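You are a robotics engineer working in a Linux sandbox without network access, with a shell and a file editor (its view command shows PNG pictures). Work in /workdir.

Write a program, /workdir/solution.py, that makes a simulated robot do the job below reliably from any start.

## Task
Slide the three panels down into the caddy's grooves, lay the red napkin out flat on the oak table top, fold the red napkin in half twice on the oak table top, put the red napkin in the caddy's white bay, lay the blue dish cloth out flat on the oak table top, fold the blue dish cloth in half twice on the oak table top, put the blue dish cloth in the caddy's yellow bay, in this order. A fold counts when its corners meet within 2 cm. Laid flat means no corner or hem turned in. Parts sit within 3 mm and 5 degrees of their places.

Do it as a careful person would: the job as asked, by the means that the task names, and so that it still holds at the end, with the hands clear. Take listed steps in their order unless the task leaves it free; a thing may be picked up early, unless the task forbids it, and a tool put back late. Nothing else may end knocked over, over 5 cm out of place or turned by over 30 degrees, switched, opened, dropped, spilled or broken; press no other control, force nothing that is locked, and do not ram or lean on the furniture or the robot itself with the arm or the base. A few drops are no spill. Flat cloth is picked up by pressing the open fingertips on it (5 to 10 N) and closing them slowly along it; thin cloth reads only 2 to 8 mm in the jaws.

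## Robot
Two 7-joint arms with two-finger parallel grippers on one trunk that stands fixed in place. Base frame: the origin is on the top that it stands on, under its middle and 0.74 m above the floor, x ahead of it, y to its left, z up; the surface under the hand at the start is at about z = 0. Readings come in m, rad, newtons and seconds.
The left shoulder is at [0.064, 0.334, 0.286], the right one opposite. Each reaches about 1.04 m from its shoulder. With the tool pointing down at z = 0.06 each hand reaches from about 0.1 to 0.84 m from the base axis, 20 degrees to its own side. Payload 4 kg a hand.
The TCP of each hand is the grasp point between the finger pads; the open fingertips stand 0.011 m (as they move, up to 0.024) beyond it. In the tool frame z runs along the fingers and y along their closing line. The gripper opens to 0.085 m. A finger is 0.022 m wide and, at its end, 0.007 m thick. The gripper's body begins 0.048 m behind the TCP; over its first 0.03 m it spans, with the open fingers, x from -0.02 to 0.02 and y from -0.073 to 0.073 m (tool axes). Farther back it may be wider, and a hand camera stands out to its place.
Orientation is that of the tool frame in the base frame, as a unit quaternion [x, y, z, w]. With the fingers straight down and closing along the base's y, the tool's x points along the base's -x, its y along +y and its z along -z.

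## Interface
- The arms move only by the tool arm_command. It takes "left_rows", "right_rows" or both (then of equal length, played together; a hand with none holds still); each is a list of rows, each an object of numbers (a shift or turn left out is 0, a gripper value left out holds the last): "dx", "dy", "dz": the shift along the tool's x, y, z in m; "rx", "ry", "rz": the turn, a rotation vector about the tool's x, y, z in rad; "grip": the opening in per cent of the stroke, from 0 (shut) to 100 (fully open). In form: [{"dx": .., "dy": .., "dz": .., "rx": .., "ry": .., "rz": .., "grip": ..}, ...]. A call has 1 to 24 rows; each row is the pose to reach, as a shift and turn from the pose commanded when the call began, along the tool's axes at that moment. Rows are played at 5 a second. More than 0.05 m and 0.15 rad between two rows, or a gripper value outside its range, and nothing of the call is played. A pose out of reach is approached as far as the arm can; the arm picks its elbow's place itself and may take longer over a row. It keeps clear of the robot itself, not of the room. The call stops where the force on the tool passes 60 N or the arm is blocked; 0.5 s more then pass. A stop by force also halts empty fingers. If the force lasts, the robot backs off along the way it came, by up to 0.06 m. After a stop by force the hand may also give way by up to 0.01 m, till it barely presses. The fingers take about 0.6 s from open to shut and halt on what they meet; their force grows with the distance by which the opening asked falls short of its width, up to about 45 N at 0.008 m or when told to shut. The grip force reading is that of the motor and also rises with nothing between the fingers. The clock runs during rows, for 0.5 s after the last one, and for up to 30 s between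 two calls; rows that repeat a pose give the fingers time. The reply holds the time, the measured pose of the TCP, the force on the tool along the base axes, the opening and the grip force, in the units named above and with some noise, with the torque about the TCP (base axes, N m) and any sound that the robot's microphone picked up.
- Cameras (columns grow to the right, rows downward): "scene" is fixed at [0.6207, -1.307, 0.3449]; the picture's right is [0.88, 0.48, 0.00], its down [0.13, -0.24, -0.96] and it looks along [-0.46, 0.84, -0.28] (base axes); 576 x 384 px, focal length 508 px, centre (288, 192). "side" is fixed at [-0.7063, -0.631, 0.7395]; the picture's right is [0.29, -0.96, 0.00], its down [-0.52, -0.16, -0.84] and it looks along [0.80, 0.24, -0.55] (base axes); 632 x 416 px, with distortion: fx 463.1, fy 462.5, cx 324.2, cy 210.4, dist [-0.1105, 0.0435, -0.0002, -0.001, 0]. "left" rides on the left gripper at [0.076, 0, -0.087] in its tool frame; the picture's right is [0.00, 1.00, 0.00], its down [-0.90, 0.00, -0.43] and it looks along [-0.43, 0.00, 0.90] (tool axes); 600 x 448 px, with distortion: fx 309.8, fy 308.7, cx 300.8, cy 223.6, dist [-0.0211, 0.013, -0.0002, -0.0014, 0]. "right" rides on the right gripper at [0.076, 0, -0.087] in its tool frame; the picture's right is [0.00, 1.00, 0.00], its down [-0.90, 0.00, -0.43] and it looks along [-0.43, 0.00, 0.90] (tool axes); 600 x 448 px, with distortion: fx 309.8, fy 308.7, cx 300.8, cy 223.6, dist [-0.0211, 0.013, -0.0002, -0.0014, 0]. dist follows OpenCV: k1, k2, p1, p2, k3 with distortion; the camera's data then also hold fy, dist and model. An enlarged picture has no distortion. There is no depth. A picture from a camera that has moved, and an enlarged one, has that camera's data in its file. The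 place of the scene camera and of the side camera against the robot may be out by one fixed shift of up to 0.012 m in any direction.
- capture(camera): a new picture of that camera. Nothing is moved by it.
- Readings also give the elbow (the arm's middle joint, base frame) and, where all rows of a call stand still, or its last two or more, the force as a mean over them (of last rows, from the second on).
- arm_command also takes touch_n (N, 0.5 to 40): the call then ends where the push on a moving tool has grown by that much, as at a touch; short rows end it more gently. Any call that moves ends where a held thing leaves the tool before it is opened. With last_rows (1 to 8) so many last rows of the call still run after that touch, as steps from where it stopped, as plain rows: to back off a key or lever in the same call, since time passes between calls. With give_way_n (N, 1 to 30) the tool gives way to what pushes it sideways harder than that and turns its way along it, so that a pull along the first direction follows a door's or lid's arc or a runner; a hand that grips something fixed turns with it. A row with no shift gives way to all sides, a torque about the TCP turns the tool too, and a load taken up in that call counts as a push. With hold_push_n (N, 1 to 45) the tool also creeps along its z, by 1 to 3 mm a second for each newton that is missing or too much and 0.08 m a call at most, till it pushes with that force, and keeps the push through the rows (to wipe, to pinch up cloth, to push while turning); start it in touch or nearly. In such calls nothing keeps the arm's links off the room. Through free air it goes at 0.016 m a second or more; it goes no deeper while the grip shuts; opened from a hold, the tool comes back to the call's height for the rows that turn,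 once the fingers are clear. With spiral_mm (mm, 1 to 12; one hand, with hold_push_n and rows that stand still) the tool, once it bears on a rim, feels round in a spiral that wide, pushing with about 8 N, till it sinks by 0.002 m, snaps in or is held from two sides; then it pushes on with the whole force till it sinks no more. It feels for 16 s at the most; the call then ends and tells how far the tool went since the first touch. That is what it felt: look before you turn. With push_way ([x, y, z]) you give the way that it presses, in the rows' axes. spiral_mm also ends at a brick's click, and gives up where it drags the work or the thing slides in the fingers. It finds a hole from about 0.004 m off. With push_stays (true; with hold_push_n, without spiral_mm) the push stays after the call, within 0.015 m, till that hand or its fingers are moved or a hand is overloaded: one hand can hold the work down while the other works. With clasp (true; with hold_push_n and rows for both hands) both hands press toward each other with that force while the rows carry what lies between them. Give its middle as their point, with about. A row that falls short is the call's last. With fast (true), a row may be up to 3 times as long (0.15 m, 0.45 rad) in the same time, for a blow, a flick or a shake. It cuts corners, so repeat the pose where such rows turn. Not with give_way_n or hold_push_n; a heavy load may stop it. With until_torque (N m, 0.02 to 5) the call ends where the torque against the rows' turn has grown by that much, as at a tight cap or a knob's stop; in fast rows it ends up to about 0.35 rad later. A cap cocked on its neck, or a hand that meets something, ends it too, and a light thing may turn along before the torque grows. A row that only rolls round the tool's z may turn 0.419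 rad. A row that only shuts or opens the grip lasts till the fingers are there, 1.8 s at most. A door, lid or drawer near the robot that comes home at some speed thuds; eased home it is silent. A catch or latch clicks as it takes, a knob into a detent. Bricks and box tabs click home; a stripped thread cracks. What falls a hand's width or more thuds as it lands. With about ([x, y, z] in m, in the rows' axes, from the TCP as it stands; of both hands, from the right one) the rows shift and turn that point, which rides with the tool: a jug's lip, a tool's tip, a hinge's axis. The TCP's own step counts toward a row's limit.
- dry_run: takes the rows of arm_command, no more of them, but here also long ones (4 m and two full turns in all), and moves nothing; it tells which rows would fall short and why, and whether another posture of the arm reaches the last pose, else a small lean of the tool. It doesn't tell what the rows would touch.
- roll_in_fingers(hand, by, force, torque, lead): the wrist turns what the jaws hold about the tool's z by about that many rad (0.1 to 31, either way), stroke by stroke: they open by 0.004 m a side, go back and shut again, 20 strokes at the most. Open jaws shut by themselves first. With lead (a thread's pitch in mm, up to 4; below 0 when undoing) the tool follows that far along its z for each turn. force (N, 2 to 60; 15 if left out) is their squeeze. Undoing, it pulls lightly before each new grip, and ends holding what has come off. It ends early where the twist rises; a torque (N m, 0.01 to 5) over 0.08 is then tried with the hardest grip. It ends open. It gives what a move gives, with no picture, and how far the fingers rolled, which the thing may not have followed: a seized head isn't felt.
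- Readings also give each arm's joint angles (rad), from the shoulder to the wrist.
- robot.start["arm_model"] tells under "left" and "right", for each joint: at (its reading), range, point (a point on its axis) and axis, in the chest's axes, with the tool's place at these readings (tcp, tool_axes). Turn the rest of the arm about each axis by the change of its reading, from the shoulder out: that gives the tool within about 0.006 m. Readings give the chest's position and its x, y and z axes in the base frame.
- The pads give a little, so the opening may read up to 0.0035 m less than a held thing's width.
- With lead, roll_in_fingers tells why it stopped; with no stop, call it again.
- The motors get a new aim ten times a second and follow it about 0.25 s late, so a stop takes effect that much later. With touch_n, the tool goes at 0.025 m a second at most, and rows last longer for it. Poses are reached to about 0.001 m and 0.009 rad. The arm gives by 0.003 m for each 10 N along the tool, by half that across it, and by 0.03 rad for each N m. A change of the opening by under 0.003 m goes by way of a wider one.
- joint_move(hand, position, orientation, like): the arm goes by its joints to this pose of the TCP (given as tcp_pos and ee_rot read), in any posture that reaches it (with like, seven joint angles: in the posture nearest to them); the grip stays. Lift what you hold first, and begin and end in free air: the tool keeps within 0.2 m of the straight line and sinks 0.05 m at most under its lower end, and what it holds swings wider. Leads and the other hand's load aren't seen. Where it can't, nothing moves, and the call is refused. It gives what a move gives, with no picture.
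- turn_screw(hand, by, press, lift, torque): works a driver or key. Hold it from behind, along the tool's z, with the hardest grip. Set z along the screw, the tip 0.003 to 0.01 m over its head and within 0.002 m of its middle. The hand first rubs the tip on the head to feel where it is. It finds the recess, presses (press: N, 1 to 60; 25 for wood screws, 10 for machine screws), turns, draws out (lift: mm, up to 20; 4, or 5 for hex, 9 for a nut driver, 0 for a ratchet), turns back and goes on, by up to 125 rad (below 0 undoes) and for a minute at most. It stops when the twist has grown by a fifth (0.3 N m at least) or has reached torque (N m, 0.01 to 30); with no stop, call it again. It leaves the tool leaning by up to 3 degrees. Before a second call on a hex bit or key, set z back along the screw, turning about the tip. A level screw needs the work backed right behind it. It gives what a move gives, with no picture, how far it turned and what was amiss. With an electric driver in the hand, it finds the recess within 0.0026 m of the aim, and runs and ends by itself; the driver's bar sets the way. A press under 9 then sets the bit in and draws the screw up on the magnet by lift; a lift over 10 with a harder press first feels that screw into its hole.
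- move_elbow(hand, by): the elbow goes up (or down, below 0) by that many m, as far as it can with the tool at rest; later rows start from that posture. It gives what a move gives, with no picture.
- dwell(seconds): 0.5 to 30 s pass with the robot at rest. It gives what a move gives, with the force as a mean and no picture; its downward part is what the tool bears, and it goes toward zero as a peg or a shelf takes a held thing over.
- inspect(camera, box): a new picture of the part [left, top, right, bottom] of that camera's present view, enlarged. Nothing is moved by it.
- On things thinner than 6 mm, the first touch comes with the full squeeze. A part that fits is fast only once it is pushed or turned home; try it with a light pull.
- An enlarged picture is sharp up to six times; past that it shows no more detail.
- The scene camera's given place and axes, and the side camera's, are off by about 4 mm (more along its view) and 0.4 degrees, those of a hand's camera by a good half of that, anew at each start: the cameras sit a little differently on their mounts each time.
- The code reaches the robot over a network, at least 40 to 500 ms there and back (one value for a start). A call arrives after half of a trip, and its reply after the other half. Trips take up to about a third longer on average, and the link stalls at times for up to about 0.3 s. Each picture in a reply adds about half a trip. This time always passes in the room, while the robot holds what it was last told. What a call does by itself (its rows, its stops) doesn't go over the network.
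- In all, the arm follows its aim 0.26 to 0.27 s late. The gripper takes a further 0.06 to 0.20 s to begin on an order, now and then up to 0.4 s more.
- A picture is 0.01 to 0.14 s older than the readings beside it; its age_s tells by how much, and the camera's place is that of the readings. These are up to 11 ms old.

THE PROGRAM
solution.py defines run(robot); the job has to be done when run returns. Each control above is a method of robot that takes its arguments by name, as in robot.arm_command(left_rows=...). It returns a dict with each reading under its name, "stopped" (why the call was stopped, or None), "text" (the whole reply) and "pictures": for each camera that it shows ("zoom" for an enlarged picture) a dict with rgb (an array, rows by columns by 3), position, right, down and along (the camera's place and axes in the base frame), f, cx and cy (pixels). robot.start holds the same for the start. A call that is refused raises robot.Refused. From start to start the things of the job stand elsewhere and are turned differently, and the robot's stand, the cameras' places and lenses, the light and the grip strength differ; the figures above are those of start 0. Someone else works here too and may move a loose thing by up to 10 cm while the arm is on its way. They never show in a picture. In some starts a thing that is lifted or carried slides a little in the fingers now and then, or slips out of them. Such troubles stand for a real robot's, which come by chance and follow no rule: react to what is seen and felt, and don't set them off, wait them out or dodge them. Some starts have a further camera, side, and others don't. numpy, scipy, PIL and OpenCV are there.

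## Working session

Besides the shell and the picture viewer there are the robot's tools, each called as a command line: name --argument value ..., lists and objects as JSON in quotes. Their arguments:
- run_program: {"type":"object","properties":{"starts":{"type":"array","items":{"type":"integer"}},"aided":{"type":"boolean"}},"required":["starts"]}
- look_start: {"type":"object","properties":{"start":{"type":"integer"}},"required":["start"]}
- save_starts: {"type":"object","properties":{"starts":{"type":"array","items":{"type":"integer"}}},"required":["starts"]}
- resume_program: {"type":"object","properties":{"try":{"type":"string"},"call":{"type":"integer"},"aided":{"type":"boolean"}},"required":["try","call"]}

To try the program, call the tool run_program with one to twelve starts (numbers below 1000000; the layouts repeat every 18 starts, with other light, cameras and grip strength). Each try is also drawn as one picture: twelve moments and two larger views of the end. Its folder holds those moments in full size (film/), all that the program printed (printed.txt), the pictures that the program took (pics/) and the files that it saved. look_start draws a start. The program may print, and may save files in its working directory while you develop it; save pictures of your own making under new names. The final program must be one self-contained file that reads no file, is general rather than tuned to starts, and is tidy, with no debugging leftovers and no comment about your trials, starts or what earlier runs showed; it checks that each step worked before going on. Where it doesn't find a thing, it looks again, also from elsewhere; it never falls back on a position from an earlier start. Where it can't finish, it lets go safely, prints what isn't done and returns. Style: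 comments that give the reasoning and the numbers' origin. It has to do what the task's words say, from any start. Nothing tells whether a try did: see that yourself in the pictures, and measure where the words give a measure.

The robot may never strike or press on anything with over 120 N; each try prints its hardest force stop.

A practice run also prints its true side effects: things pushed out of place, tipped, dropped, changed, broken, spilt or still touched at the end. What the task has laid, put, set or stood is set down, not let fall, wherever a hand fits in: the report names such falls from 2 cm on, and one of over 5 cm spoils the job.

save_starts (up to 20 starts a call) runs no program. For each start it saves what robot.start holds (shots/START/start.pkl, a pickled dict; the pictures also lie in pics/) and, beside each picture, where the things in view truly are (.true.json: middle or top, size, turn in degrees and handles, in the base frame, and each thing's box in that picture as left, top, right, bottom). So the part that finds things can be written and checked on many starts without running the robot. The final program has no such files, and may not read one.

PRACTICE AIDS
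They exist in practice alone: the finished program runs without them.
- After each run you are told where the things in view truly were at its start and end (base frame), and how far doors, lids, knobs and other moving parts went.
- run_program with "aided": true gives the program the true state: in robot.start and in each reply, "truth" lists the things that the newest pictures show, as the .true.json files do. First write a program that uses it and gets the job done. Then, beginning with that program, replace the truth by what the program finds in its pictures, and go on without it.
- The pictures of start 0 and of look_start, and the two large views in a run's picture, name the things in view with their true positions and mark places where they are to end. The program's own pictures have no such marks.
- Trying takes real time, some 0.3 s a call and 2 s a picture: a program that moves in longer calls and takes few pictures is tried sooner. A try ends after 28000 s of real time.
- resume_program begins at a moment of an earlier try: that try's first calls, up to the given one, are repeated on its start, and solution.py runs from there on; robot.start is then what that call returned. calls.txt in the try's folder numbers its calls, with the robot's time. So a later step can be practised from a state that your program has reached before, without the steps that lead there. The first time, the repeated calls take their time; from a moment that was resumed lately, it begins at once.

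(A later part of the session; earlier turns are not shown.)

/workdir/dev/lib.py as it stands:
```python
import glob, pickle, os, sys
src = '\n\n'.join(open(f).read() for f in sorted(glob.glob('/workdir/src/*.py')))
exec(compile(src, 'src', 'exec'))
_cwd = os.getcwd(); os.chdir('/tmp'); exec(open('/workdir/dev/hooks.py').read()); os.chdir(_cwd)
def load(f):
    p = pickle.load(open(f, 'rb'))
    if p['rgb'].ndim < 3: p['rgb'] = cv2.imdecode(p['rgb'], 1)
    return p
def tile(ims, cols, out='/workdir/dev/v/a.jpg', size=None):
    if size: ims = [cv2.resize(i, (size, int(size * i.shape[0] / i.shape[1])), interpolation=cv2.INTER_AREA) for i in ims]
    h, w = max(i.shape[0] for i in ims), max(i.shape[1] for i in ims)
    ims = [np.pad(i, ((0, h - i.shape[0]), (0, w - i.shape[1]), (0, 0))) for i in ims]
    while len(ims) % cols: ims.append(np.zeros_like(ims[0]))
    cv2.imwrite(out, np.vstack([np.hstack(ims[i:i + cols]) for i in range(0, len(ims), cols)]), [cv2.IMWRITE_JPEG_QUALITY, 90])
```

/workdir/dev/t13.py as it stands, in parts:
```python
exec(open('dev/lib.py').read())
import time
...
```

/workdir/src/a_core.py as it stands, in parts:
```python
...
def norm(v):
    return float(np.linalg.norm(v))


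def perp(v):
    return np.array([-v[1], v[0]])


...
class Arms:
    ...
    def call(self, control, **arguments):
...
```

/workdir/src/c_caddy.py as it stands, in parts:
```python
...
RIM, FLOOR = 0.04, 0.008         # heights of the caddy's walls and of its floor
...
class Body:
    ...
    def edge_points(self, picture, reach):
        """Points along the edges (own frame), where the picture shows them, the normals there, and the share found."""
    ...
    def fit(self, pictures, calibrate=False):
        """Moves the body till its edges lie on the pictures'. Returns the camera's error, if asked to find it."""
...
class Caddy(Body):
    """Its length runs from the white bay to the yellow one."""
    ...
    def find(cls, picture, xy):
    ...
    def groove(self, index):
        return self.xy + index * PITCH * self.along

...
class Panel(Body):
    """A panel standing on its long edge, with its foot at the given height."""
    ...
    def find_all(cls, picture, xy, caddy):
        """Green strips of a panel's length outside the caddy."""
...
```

```bash
cd /workdir; for s in 36 37; do echo == $s; sed -E 's/^#[0-9]+ //; s/\(\[.*//' runs/015_start$s/log.txt | cut -c1-150 | grep -v '^ ' | head -46; done; for s in 36 37 38 39 40 41 42 43 44 45; do echo -n "$s: "; grep -E -o "touch \w+|sweepA|swingC|NOT IN|over \S+|TROUBLE.*" runs/015_start$s/log.txt | tr '\n' ' '; echo; done
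```

```text
== 36
t=34 ERR down u -0.45 v -0.69 z -0.40 yaw 0.34 lean [-0.3   0.16] F [-0.1, 0.1, -0.3] T -0.03 -0.02
t=36 ERR gripped u -0.01 v -0.12 z 0.90 yaw -0.24 lean [-0.05 -0.31] F [0.0, 0.2, -0.0] T -0.01 0.02
t=40 ERR hover u -0.55 v 0.97 z 0.48 yaw -0.58 lean [0.01 0.02] F [-0.3, 0.8, -0.8] T -0.04 0.00
t=41 ERR hover u -0.01 v -0.31 z -0.42 yaw 0.40 lean [0.09 0.1 ] F [-0.5, -0.1, -1.3] T -0.03 0.00
t=41 TRUE hover along -1.4 across -0.6 dz -21.5 -82.0 2 [0.051, 0.124] 
t=44 ERR touch True u -0.06 v 0.91 z -7.62 yaw 0.40 lean [0.02 0.02] F [0.3, 0.6, -0.4] T -0.00 0.00
t=46 ERR held u 0.22 v 1.48 z -8.92 yaw 0.12 lean [ 0.03 -0.28] F [1.1, -0.1, 1.6] T 0.41 -0.01
t=46 TRUE held along -0.3 across 0.0 dz -21.0 -83.0 3 [0.03, 0.104] 
t=49 ERR slideB u 1.81 v -0.58 z -13.52 yaw 0.12 lean [-0.09  0.54] F [-0.2, 1.1, 0.3] T -0.03 0.19
t=49 TRUE B along -1.5 across -0.0 dz -21.4 -82.0 2 [0.027, 0.098] 
t=54 ERR swingC u 2.04 v 0.40 z -24.62 yaw 0.12 lean [-0.05 -0.21] F [1.3, -0.7, -0.2] T -0.02 0.18
t=54 TRUE C along -1.4 across -0.0 dz -21.3 -82.0 2 [0.014, 0.088] 
t=56 ERR seat True u 1.93 v -0.42 z 0.70 yaw 0.40 lean [0.07 0.08] F [0.5, 0.5, -0.3] T -0.04 0.12
t=56 TRUE seat along -1.5 across -0.1 dz -20.7 -82.0 0 [0.008, 0.073] 
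t=62 pressed True over -0.0004
t=62 TRUE pressed along -3.5 across 0.3 dz 0.0 -82.0 0 [0.008, 0.073] 
t=67 caddy moved [-1.6 -3.   6. ] 1.0
t=78 ERR down u 0.05 v 1.23 z -1.20 yaw -0.17 lean [0.03 0.21] F [0.9, -0.6, 0.3] T 0.02 0.03
t=80 ERR gripped u 0.28 v 0.25 z 0.30 yaw 0.02 lean [-0.21  0.03] F [0.1, 0.2, -0.2] T -0.02 0.00
t=84 ERR hover u -0.55 v 0.19 z -0.22 yaw -0.19 lean [-0.13 -0.14] F [0.5, 0.2, 0.0] T 0.01 0.02
t=85 ERR hover u 0.29 v 0.48 z -0.52 yaw -0.19 lean [0.3  0.04] F [0.3, -0.1, -0.8] T 0.00 -0.01
t=86 ERR hover u 0.53 v -0.76 z 0.18 yaw -0.19 lean [-0.13 -0.14] F [0.6, 0.4, -0.3] T -0.01 0.02
t=87 ERR hover u -0.68 v 0.01 z 0.08 yaw 0.91 lean [-0.3  0.3] F [0.6, -0.1, -1.3] T 0.02 0.00
t=87 TRUE hover along 0.2 across 0.2 dz -21.0 -82.0 2 [0.052, 0.125] 
t=91 ERR touch True u 0.21 v -0.11 z -1.02 yaw 0.51 lean [-0.15  0.16] F [0.8, 1.0, 1.0] T -0.06 0.09
t=92 ERR held u 0.94 v -0.01 z -1.62 yaw 0.63 lean [-0.09  0.39] F [0.7, 0.3, 0.4] T -0.18 0.11
t=92 TRUE held along -0.1 across 0.4 dz -21.3 -82.0 2 [0.038, 0.11] 
t=97 ERR sweepA u -0.76 v -1.39 z -9.22 yaw -0.47 lean [ 0.13 -0.8 ] F [0.2, -0.1, 0.8] T 0.23 -0.03
t=97 TRUE A along 0.3 across -0.2 dz -20.7 -82.0 3 [0.029, 0.105] 
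t=100 ERR slideB u 1.69 v 0.73 z -14.02 yaw -0.19 lean [0.28 0.34] F [-1.2, 2.1, 0.4] T 0.02 -0.05
t=100 TRUE B along -0.6 across -0.0 dz -20.9 -83.0 3 [0.026, 0.099] 
t=105 ERR swingC u 1.93 v 0.30 z -22.12 yaw -0.19 lean [-0.23  0.23] F [-0.8, 0.1, -0.7] T -0.01 -0.05
t=105 TRUE C along -0.2 across 0.5 dz -20.8 -82.0 3 [0.017, 0.091] 
t=107 ERR seat True u 2.03 v 0.27 z 0.30 yaw 0.08 lean [-0.08  0.07] F [0.7, 1.8, 1.7] T -0.13 -0.14
t=107 TRUE seat along -1.3 across 0.4 dz -20.3 -82.0 0 [0.008, 0.073] 
t=114 pressed True over -0.0005
t=114 TRUE pressed along -3.3 across 0.1 dz 0.0 -83.0 0 [0.008, 0.073] 
t=117 caddy moved [-0.8 -3.2 -5.1] 1.0
t=128 ERR down u -0.82 v -1.27 z 0.70 yaw 0.05 lean [-0.09  0.12] F [-0.5, 0.0, -0.4] T -0.01 0.02
t=131 ERR gripped u 0.29 v -1.74 z -0.10 yaw 0.05 lean [-0.1   0.02] F [0.4, 0.6, -0.1] T 0.04 -0.01
t=135 ERR hover u -1.37 v -0.64 z -0.02 yaw 0.31 lean [ 0.03 -0.13] F [0.7, 0.0, -0.4] T -0.04 -0.01
t=136 ERR hover u 0.18 v 0.47 z 0.88 yaw -0.24 lean [ 0.02 -0.13] F [-0.5, -0.8, -0.7] T -0.01 0.02
t=136 TRUE hover along 0.1 across -0.6 dz -19.8 -83.0 3 [0.053, 0.126] 
t=139 ERR touch True u 0.37 v 0.34 z -1.92 yaw 0.03 lean [-0.15  0.16] F [0.1, -0.1, -0.5] T -0.08 0.11
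t=141 ERR held u 0.38 v -0.37 z -2.72 yaw 0.59 lean [-0.3  0.3] F [1.7, 0.4, 1.3] T -0.17 0.26
t=141 TRUE held along -0.5 across -0.3 dz -20.2 -82.0 2 [0.038, 0.11] 
== 37
t=38 ERR down u -0.06 v 0.31 z -0.10 yaw 0.39 lean [0.1  0.11] F [-0.4, 0.4, -1.3] T -0.01 0.02
t=40 ERR gripped u 0.06 v -0.21 z -0.30 yaw -0.59 lean [0.11 0.01] F [-0.4, 1.2, 0.5] T -0.01 0.01
t=45 ERR hover u -0.03 v -0.26 z 1.18 yaw 0.82 lean [-0.26  0.  ] F [-0.3, -0.2, 1.3] T -0.04 -0.01
t=46 ERR hover u 0.49 v 0.89 z -0.32 yaw -0.85 lean [0.17 0.18] F [-1.0, 0.2, -0.4] T -0.02 0.01
t=46 TRUE hover along 1.0 across 0.5 dz -20.6 -84.0 2 [0.052, 0.124] 
t=51 ERR touch True u -0.12 v -0.15 z -9.72 yaw -0.01 lean [0.03 0.02] F [0.2, -0.1, -0.5] T 0.04 -0.02
t=52 ERR held u -0.15 v -0.45 z -10.22 yaw -0.01 lean [-0.03 -0.21] F [1.3, -0.6, 0.8] T 0.14 -0.02
t=52 TRUE held along 0.4 across 0.2 dz -20.7 -84.0 3 [0.029, 0.104] 
t=56 ERR slideB u 1.71 v -0.19 z -15.42 yaw -0.01 lean [0.03 0.02] F [-0.3, 0.9, -0.4] T -0.03 0.04
t=56 TRUE B along 1.2 across 0.1 dz -20.5 -84.0 3 [0.024, 0.098] 
t=59 ERR seat True u 0.72 v -0.15 z 6.40 yaw -0.01 lean [-0.01  0.15] F [0.4, 0.0, 0.3] T -0.07 -0.02
t=59 TRUE seat along -0.9 across -0.0 dz -26.4 -84.0 0 [0.008, 0.073] 
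t=66 pressed True over -0.0005
t=66 TRUE pressed along -1.6 across 0.2 dz 0.0 -84.0 0 [0.008, 0.073] 
t=70 caddy moved [-0.2 -2.2  8. ] 1.0
t=84 ERR down u 0.18 v 1.36 z 1.30 yaw -0.16 lean [ 0.01 -0.11] F [0.4, -0.1, -0.6] T -0.02 0.00
t=86 ERR gripped u 0.57 v -0.72 z 0.10 yaw 0.04 lean [ 0.01 -0.11] F [-0.2, 0.3, -0.4] T 0.02 -0.04
t=90 ERR hover u -2.36 v -2.52 z 0.18 yaw 0.45 lean [0.09 0.25] F [0.4, -0.8, 0.1] T 0.00 -0.03
t=92 ERR hover u 0.98 v 0.21 z -0.12 yaw -0.38 lean [0.08 0.25] F [0.1, 0.3, -0.8] T 0.01 0.02
t=93 ERR hover u 0.53 v 0.67 z -0.72 yaw -0.38 lean [-0.11 -0.29] F [-1.1, -0.8, -0.2] T 0.00 0.03
t=94 ERR hover u 0.10 v 0.42 z -0.22 yaw 0.45 lean [-0.27  0.  ] F [0.9, 0.1, -0.2] T -0.03 -0.01
t=94 TRUE hover along 0.8 across -0.4 dz -22.7 -83.0 2 [0.05, 0.122] 
t=98 ERR touch True u -0.09 v 0.54 z -0.12 yaw 0.45 lean [0.16 0.33] F [0.7, 0.5, -0.9] T 0.00 -0.01
t=100 ERR held u 0.15 v 0.81 z -3.02 yaw 0.31 lean [0.24 0.26] F [-0.1, 0.1, -0.6] T 0.00 -0.06
t=100 TRUE held along 0.8 across 0.0 dz -22.9 -83.0 2 [0.035, 0.106] 
t=104 ERR slideB u 0.98 v -0.07 z -7.52 yaw 0.18 lean [-0.1  -0.29] F [-0.6, 2.4, 0.3] T 0.09 -0.01
t=104 TRUE B along 1.7 across -0.3 dz -23.4 -83.0 3 [0.029, 0.103] 
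t=109 ERR swingC u 3.01 v 0.00 z -15.52 yaw 0.03 lean [-0.12  0.01] F [0.8, -0.4, -0.7] T -0.00 -0.02
t=109 TRUE C along 1.7 across 0.0 dz -23.4 -83.0 2 [0.022, 0.095] 
t=112 ERR seat True u 1.67 v 0.60 z 2.60 yaw 0.03 lean [0.07 0.08] F [0.3, -0.3, 0.6] T -0.05 0.01
t=112 TRUE seat along 0.2 across 0.4 dz -22.6 -83.0 0 [0.008, 0.073] 
t=119 pressed True over -0.0004
t=119 TRUE pressed along -1.4 across -0.2 dz 0.0 -83.0 0 [0.008, 0.073] 
t=124 caddy moved [ 0.7 -3.4  2.5] 1.0
t=138 ERR down u -0.71 v -1.32 z -0.40 yaw -0.20 lean [0.08 0.33] F [-0.2, -0.1, 0.0] T 0.02 0.00
t=140 ERR gripped u 0.38 v 1.14 z -0.60 yaw -0.20 lean [-0.18 -0.44] F [-0.1, 0.1, -0.0] T 0.00 0.04
t=145 ERR hover u -2.73 v -1.65 z -3.62 yaw 1.04 lean [ 0.11 -0.05] F [0.4, -0.3, -0.4] T 0.03 0.03
t=146 ERR hover u 0.35 v 0.60 z -0.12 yaw -0.49 lean [0.01 0.17] F [0.7, 0.2, -0.1] T 0.02 -0.03
t=146 TRUE hover along 1.4 across 0.0 dz -19.8 -83.0 2 [0.052, 0.125] 
t=151 ERR touch True u 1.47 v -0.14 z -10.42 yaw -0.49 lean [0.01 0.17] F [1.1, -1.8, -0.1] T -0.03 -0.01
t=153 ERR held u 1.78 v -0.07 z -10.92 yaw -0.49 lean [ 0.1  -0.05] F [-0.0, -1.0, 0.9] T 0.14 -0.01
t=153 TRUE held along 0.9 across -0.4 dz -20.0 -83.0 3 [0.029, 0.103] 
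t=157 ERR slideB u 2.06 v 0.31 z -15.92 yaw 0.06 lean [-0.13  0.16] F [-0.1, 1.2, 0.2] T 0.04 -0.08
t=157 TRUE B along 1.1 across -0.4 dz -20.0 -83.0 3 [0.024, 0.098] 
t=162 ERR swingC u 1.66 v 0.26 z -24.32 yaw 0.21 lean [-0.11 -0.14] F [2.1, 1.7, 0.1] T 0.04 -0.17
t=162 TRUE C along 1.8 across 0.4 dz -19.6 -83.0 3 [0.015, 0.09] 
36: over u over u over along touch True swingC over -0.0004 over u over u over u over u over along touch True sweepA swingC over -0.0005 over u over u over along touch True sweepA over -0.0005 
37: over u over u over along touch True over -0.0005 over u over u over u over u over along touch True swingC over -0.0004 over u over u over along touch True swingC over -0.0005 
38: over u over u over along touch True swingC over -0.0006 over u over u over u over u over along touch True swingC over -0.0006 over u over u over along touch True over -0.0005 
39: over u over u over along touch True sweepA over 0.0002 over u over u over u over u over along touch True sweepA swingC over -0.0000 over u over u over along touch True sweepA over -0.0004 
40: over u over u over along touch True swingC over 0.0001 over u over u over u over u over along touch True sweepA swingC over 0.0001 over u over u over along touch True over -0.0005 
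41: over u over u over along touch True sweepA over 0.0007 over u over u over u over u over along touch True swingC over 0.0158 over u over u over along touch True swingC over 0.0159 
42: over u over u over along touch True over 0.0006 over u over u over u over u over along touch True sweepA swingC over 0.0001 over u over u over along touch True over -0.0005 
43: over u over u over along touch True over 0.0007 over u over u over u over u over along touch True swingC over -0.0005 over u over u over along touch True swingC over -0.0005 
44: over u over u over along touch True over 0.0001 over u over u over u over u over along touch True sweepA swingC over -0.0005 over u over u over along touch True over -0.0004 
45: over u over u over along touch True sweepA over -0.0003 over u over u over u over u over along touch True swingC over -0.0005 over u over u over along touch True sweepA swingC over -0.0004 
```

```bash
cd /workdir && sed -E 's/^#[0-9]+ //; s/\(\[.*//' runs/015_start41/log.txt | cut -c1-150 | grep -v '^ ' | grep -v -E "ERR (hover|down|gripped)" | tail -32; grep -h "TRUE hover" runs/015_start*/log.txt | awk '{print $10}' | tr '\n' ' '; echo;  grep -h "TRUE seat" runs/015_start*/log.txt | awk '{print $10}' | tr '\n' ' '; grep -h "ERR held" runs/015_start*/log.txt | sed -E 's/.* z (\S+) .* T (\S+).*/\1:\2/' | tr '\n' ' '
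```

```text
t=52 TRUE B along 1.5 across -0.5 dz -20.8 -96.0 3 [0.024, 0.098] 
t=55 ERR seat True u 1.01 v -0.15 z 0.40 yaw 0.10 lean [-0.16  0.05] F [0.5, 1.4, 0.3] T -0.03 -0.04
t=55 TRUE seat along 0.4 across -0.5 dz -20.4 -96.0 0 [0.008, 0.073] 
t=60 pressed True over 0.0007
t=60 TRUE pressed along -0.7 across -0.3 dz 0.0 -96.0 0 [0.008, 0.073] 
t=64 caddy moved [0.9 0.4 0.3] 1.0
t=85 TRUE hover along 2.6 across -0.3 dz -20.7 -96.0 2 [0.052, 0.124] 
t=88 ERR touch True u -0.28 v -0.11 z -8.32 yaw -0.89 lean [ 0.09 -0.29] F [0.4, -0.5, -0.8] T 0.07 0.00
t=90 ERR held u -0.11 v 0.21 z -9.02 yaw -0.89 lean [ 0.07 -0.59] F [-0.4, -0.4, 1.6] T 0.24 0.04
t=90 TRUE held along 2.1 across 0.2 dz -19.9 -97.0 3 [0.03, 0.105] 
t=93 ERR slideB u 2.50 v -0.37 z -12.92 yaw 0.09 lean [-0.    0.62] F [-1.8, -1.7, 1.9] T 0.11 -0.07
t=93 TRUE B along 2.6 across -0.1 dz -20.0 -96.0 3 [0.026, 0.101] 
t=97 ERR swingC u 1.69 v 0.54 z -15.22 yaw 0.09 lean [ 0.02 -0.36] F [-0.6, -3.1, 1.6] T 0.13 -0.14
t=97 TRUE C along 1.9 across -0.2 dz -19.7 -96.0 5 [0.021, 0.102] 
t=99 ERR seat True u 1.88 v -0.17 z 13.60 yaw 0.24 lean [0.01 0.15] F [0.0, -0.7, 0.9] T 0.16 0.00
t=99 TRUE seat along 0.9 across 0.2 dz -19.6 -96.0 9 [0.008, 0.102] 
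t=104 pressed True over 0.0158
t=104 TRUE pressed along -1.0 across 0.4 dz 15.0 -96.0 9 [0.008, 0.102] 
t=107 caddy moved [1.6 2.3 2.7] 1.0
t=126 TRUE hover along 3.2 across 0.4 dz -21.0 -96.0 3 [0.051, 0.125] 
t=129 ERR touch True u 0.37 v -0.13 z -1.92 yaw -0.59 lean [0.11 0.01] F [0.4, 0.4, -0.8] T 0.02 -0.05
t=130 ERR held u 0.47 v -0.12 z -6.32 yaw -0.59 lean [0.04 0.09] F [-0.2, 0.0, -0.7] T 0.03 -0.02
t=130 TRUE held along 2.9 across 0.4 dz -20.6 -96.0 2 [0.033, 0.106] 
t=133 ERR slideB u 2.81 v -0.14 z -11.12 yaw 0.11 lean [0.26 0.  ] F [-3.2, 0.2, 1.0] T 0.10 -0.05
t=133 TRUE B along 3.2 across 0.6 dz -20.8 -96.0 3 [0.028, 0.102] 
t=138 ERR swingC u 2.12 v 0.69 z -12.02 yaw -0.17 lean [-0.05 -0.13] F [-2.3, -3.1, 2.1] T 0.10 0.04
t=138 TRUE C along 3.6 across 0.6 dz -20.9 -96.0 3 [0.027, 0.102] 
t=140 ERR seat True u 1.50 v 0.90 z 14.70 yaw 0.38 lean [-0.37  0.09] F [0.1, -1.4, 1.7] T 0.08 0.04
t=140 TRUE seat along 1.9 across -0.1 dz -19.7 -96.0 8 [0.01, 0.102] 
t=145 pressed True over 0.0159
t=145 TRUE pressed along 0.4 across -1.0 dz 15.0 -96.0 9 [0.008, 0.102] 
t=148 END real=247
-21.5 -21.0 -19.8 -20.6 -22.7 -19.8 -19.6 -21.3 -24.7 -20.5 -20.3 -21.6 -20.7 -19.5 -20.0 -20.8 -20.7 -21.0 -26.8 -20.8 -19.6 -21.1 -20.5 -19.3 -20.7 -20.1 -19.3 -20.7 -20.6 -20.4 
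-20.7 -20.3 -19.9 -26.4 -22.6 -19.3 -19.7 -21.0 -24.6 -19.5 -20.4 -20.6 -20.6 -19.1 -19.9 -20.4 -19.6 -19.7 -26.7 -20.2 -19.6 -20.1 -19.8 -19.3 -20.3 -19.4 -19.1 -19.6 -20.0 -20.2 -8.92:0.41 -1.62:-0.18 -2.72:-0.17 -10.22:0.14 -3.02:0.00 -10.92:0.14 -9.22:0.20 -7.32:0.18 -4.02:0.23 -2.22:-0.23 -6.82:-0.07 -5.72:-0.03 -8.92:0.20 -4.32:-0.19 -11.42:0.11 -3.82:-0.04 -9.02:0.24 -6.32:0.03 -2.02:0.32 -2.32:-0.29 -8.82:0.24 -10.62:0.11 -11.02:0.13 -10.82:0.09 -8.82:0.10 -4.62:-0.03 -8.82:0.20 -4.52:-0.09 -8.12:0.27 -1.62:-0.27 
```

```bash
cd /workdir
cat > dev/t15.py <<'E'
exec(open('dev/lib.py').read())
for d in sorted(glob.glob('runs/014_start*'))[1:7]:
    o=''
    for fs,fa in zip(sorted(glob.glob(d+'/p*stand.pkl')),sorted(glob.glob(d+'/p*above.pkl'))):
        s,a=load(fs),load(fa); c=Caddy((0.19,-0.55),0)
        p=min(Panel.find_all(s,(0.08,-0.8),c),key=lambda p:norm(p.xy-c.xy)); p.fit([s]); x0=p.xy.copy(); y0=p.yaw; p.fit([a]); dd=p.xy-x0
        o+=' | %.1f %.1f %.1f m%.2f'%(1e3*dd@p.along,1e3*dd@perp(p.along),98*(p.yaw-y0),p.match)
    print(d[-7:],o)
for d in sorted(glob.glob('runs/015_start*'))[:6]:
    o=''
    for fc,fh in zip(sorted(glob.glob(d+'/p*caddy.pkl')),sorted(glob.glob(d+'/p*_hover.pkl'))[1:]):
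        s,a=load(fc),load(fh); c=Caddy.find(s,(0.19,-0.55)); c.fit([s]); x0=c.xy.copy()
        o+=' | '
        for sh in (0,0.004,0.008,0.02,0.05):
            c.xy=x0+sh*c.along; o+=' %.2f'%c.edge_points(a,4)[3]
    s=load(glob.glob(d+'/p*done.pkl')[0]); c=Caddy.find(s,(0.19,-0.55)); c.fit([s]); o+=' || m%.2f'%c.match
    for i in (-1,0,1):
        p=Panel(c.groove(i),c.yaw+np.pi/2,FLOOR); o+=' %.2f'%p.edge_points(s,2)[3]
    print(d[-7:],o)
E
python3 dev/t15.py
```

```text
start19  | -0.8 0.1 -0.0 m1.00 | -0.8 0.3 -0.1 m1.00 | -1.1 0.1 0.1 m1.00
start20  | 0.4 0.6 0.1 m1.00 | 0.3 0.8 0.0 m1.00 | 0.7 0.9 0.0 m1.00
start21  | -0.1 0.4 -0.0 m1.00 | 0.2 0.2 -0.1 m1.00 | -0.2 0.1 -0.1 m1.00
start22  | -0.1 0.5 -0.0 m1.00 | -0.5 0.6 -0.0 m1.00 | 0.4 0.6 0.1 m1.00
start23  | 0.5 0.2 0.1 m1.00 | -0.4 0.2 -0.0 m1.00 | -0.1 -0.0 0.1 m1.00
start24  | 1.4 0.7 0.2 m1.00 | 1.1 1.1 -0.0 m1.00 | 1.6 0.8 0.0 m1.00
start36  |  0.65 0.38 0.15 0.14 0.16 |  0.77 0.44 0.25 0.26 0.18 || m1.00 0.81 0.00 0.83
start37  |  0.75 0.36 0.24 0.23 0.20 |  0.74 0.26 0.23 0.27 0.15 || m1.00 0.79 0.00 0.81
start38  |  0.64 0.46 0.16 0.15 0.15 |  0.74 0.40 0.26 0.33 0.20 || m1.00 0.79 0.00 0.83
start39  |  0.04 0.02 0.02 0.01 0.01 |  0.75 0.39 0.26 0.21 0.17 || m1.00 0.79 0.00 0.81
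start40  |  0.12 0.05 0.04 0.02 0.00 |  0.70 0.30 0.20 0.22 0.15 || m1.00 0.81 0.00 0.83
start41  |  0.69 0.30 0.17 0.18 0.18 |  0.75 0.30 0.23 0.21 0.18 || m1.00 0.81 0.00 0.10
```

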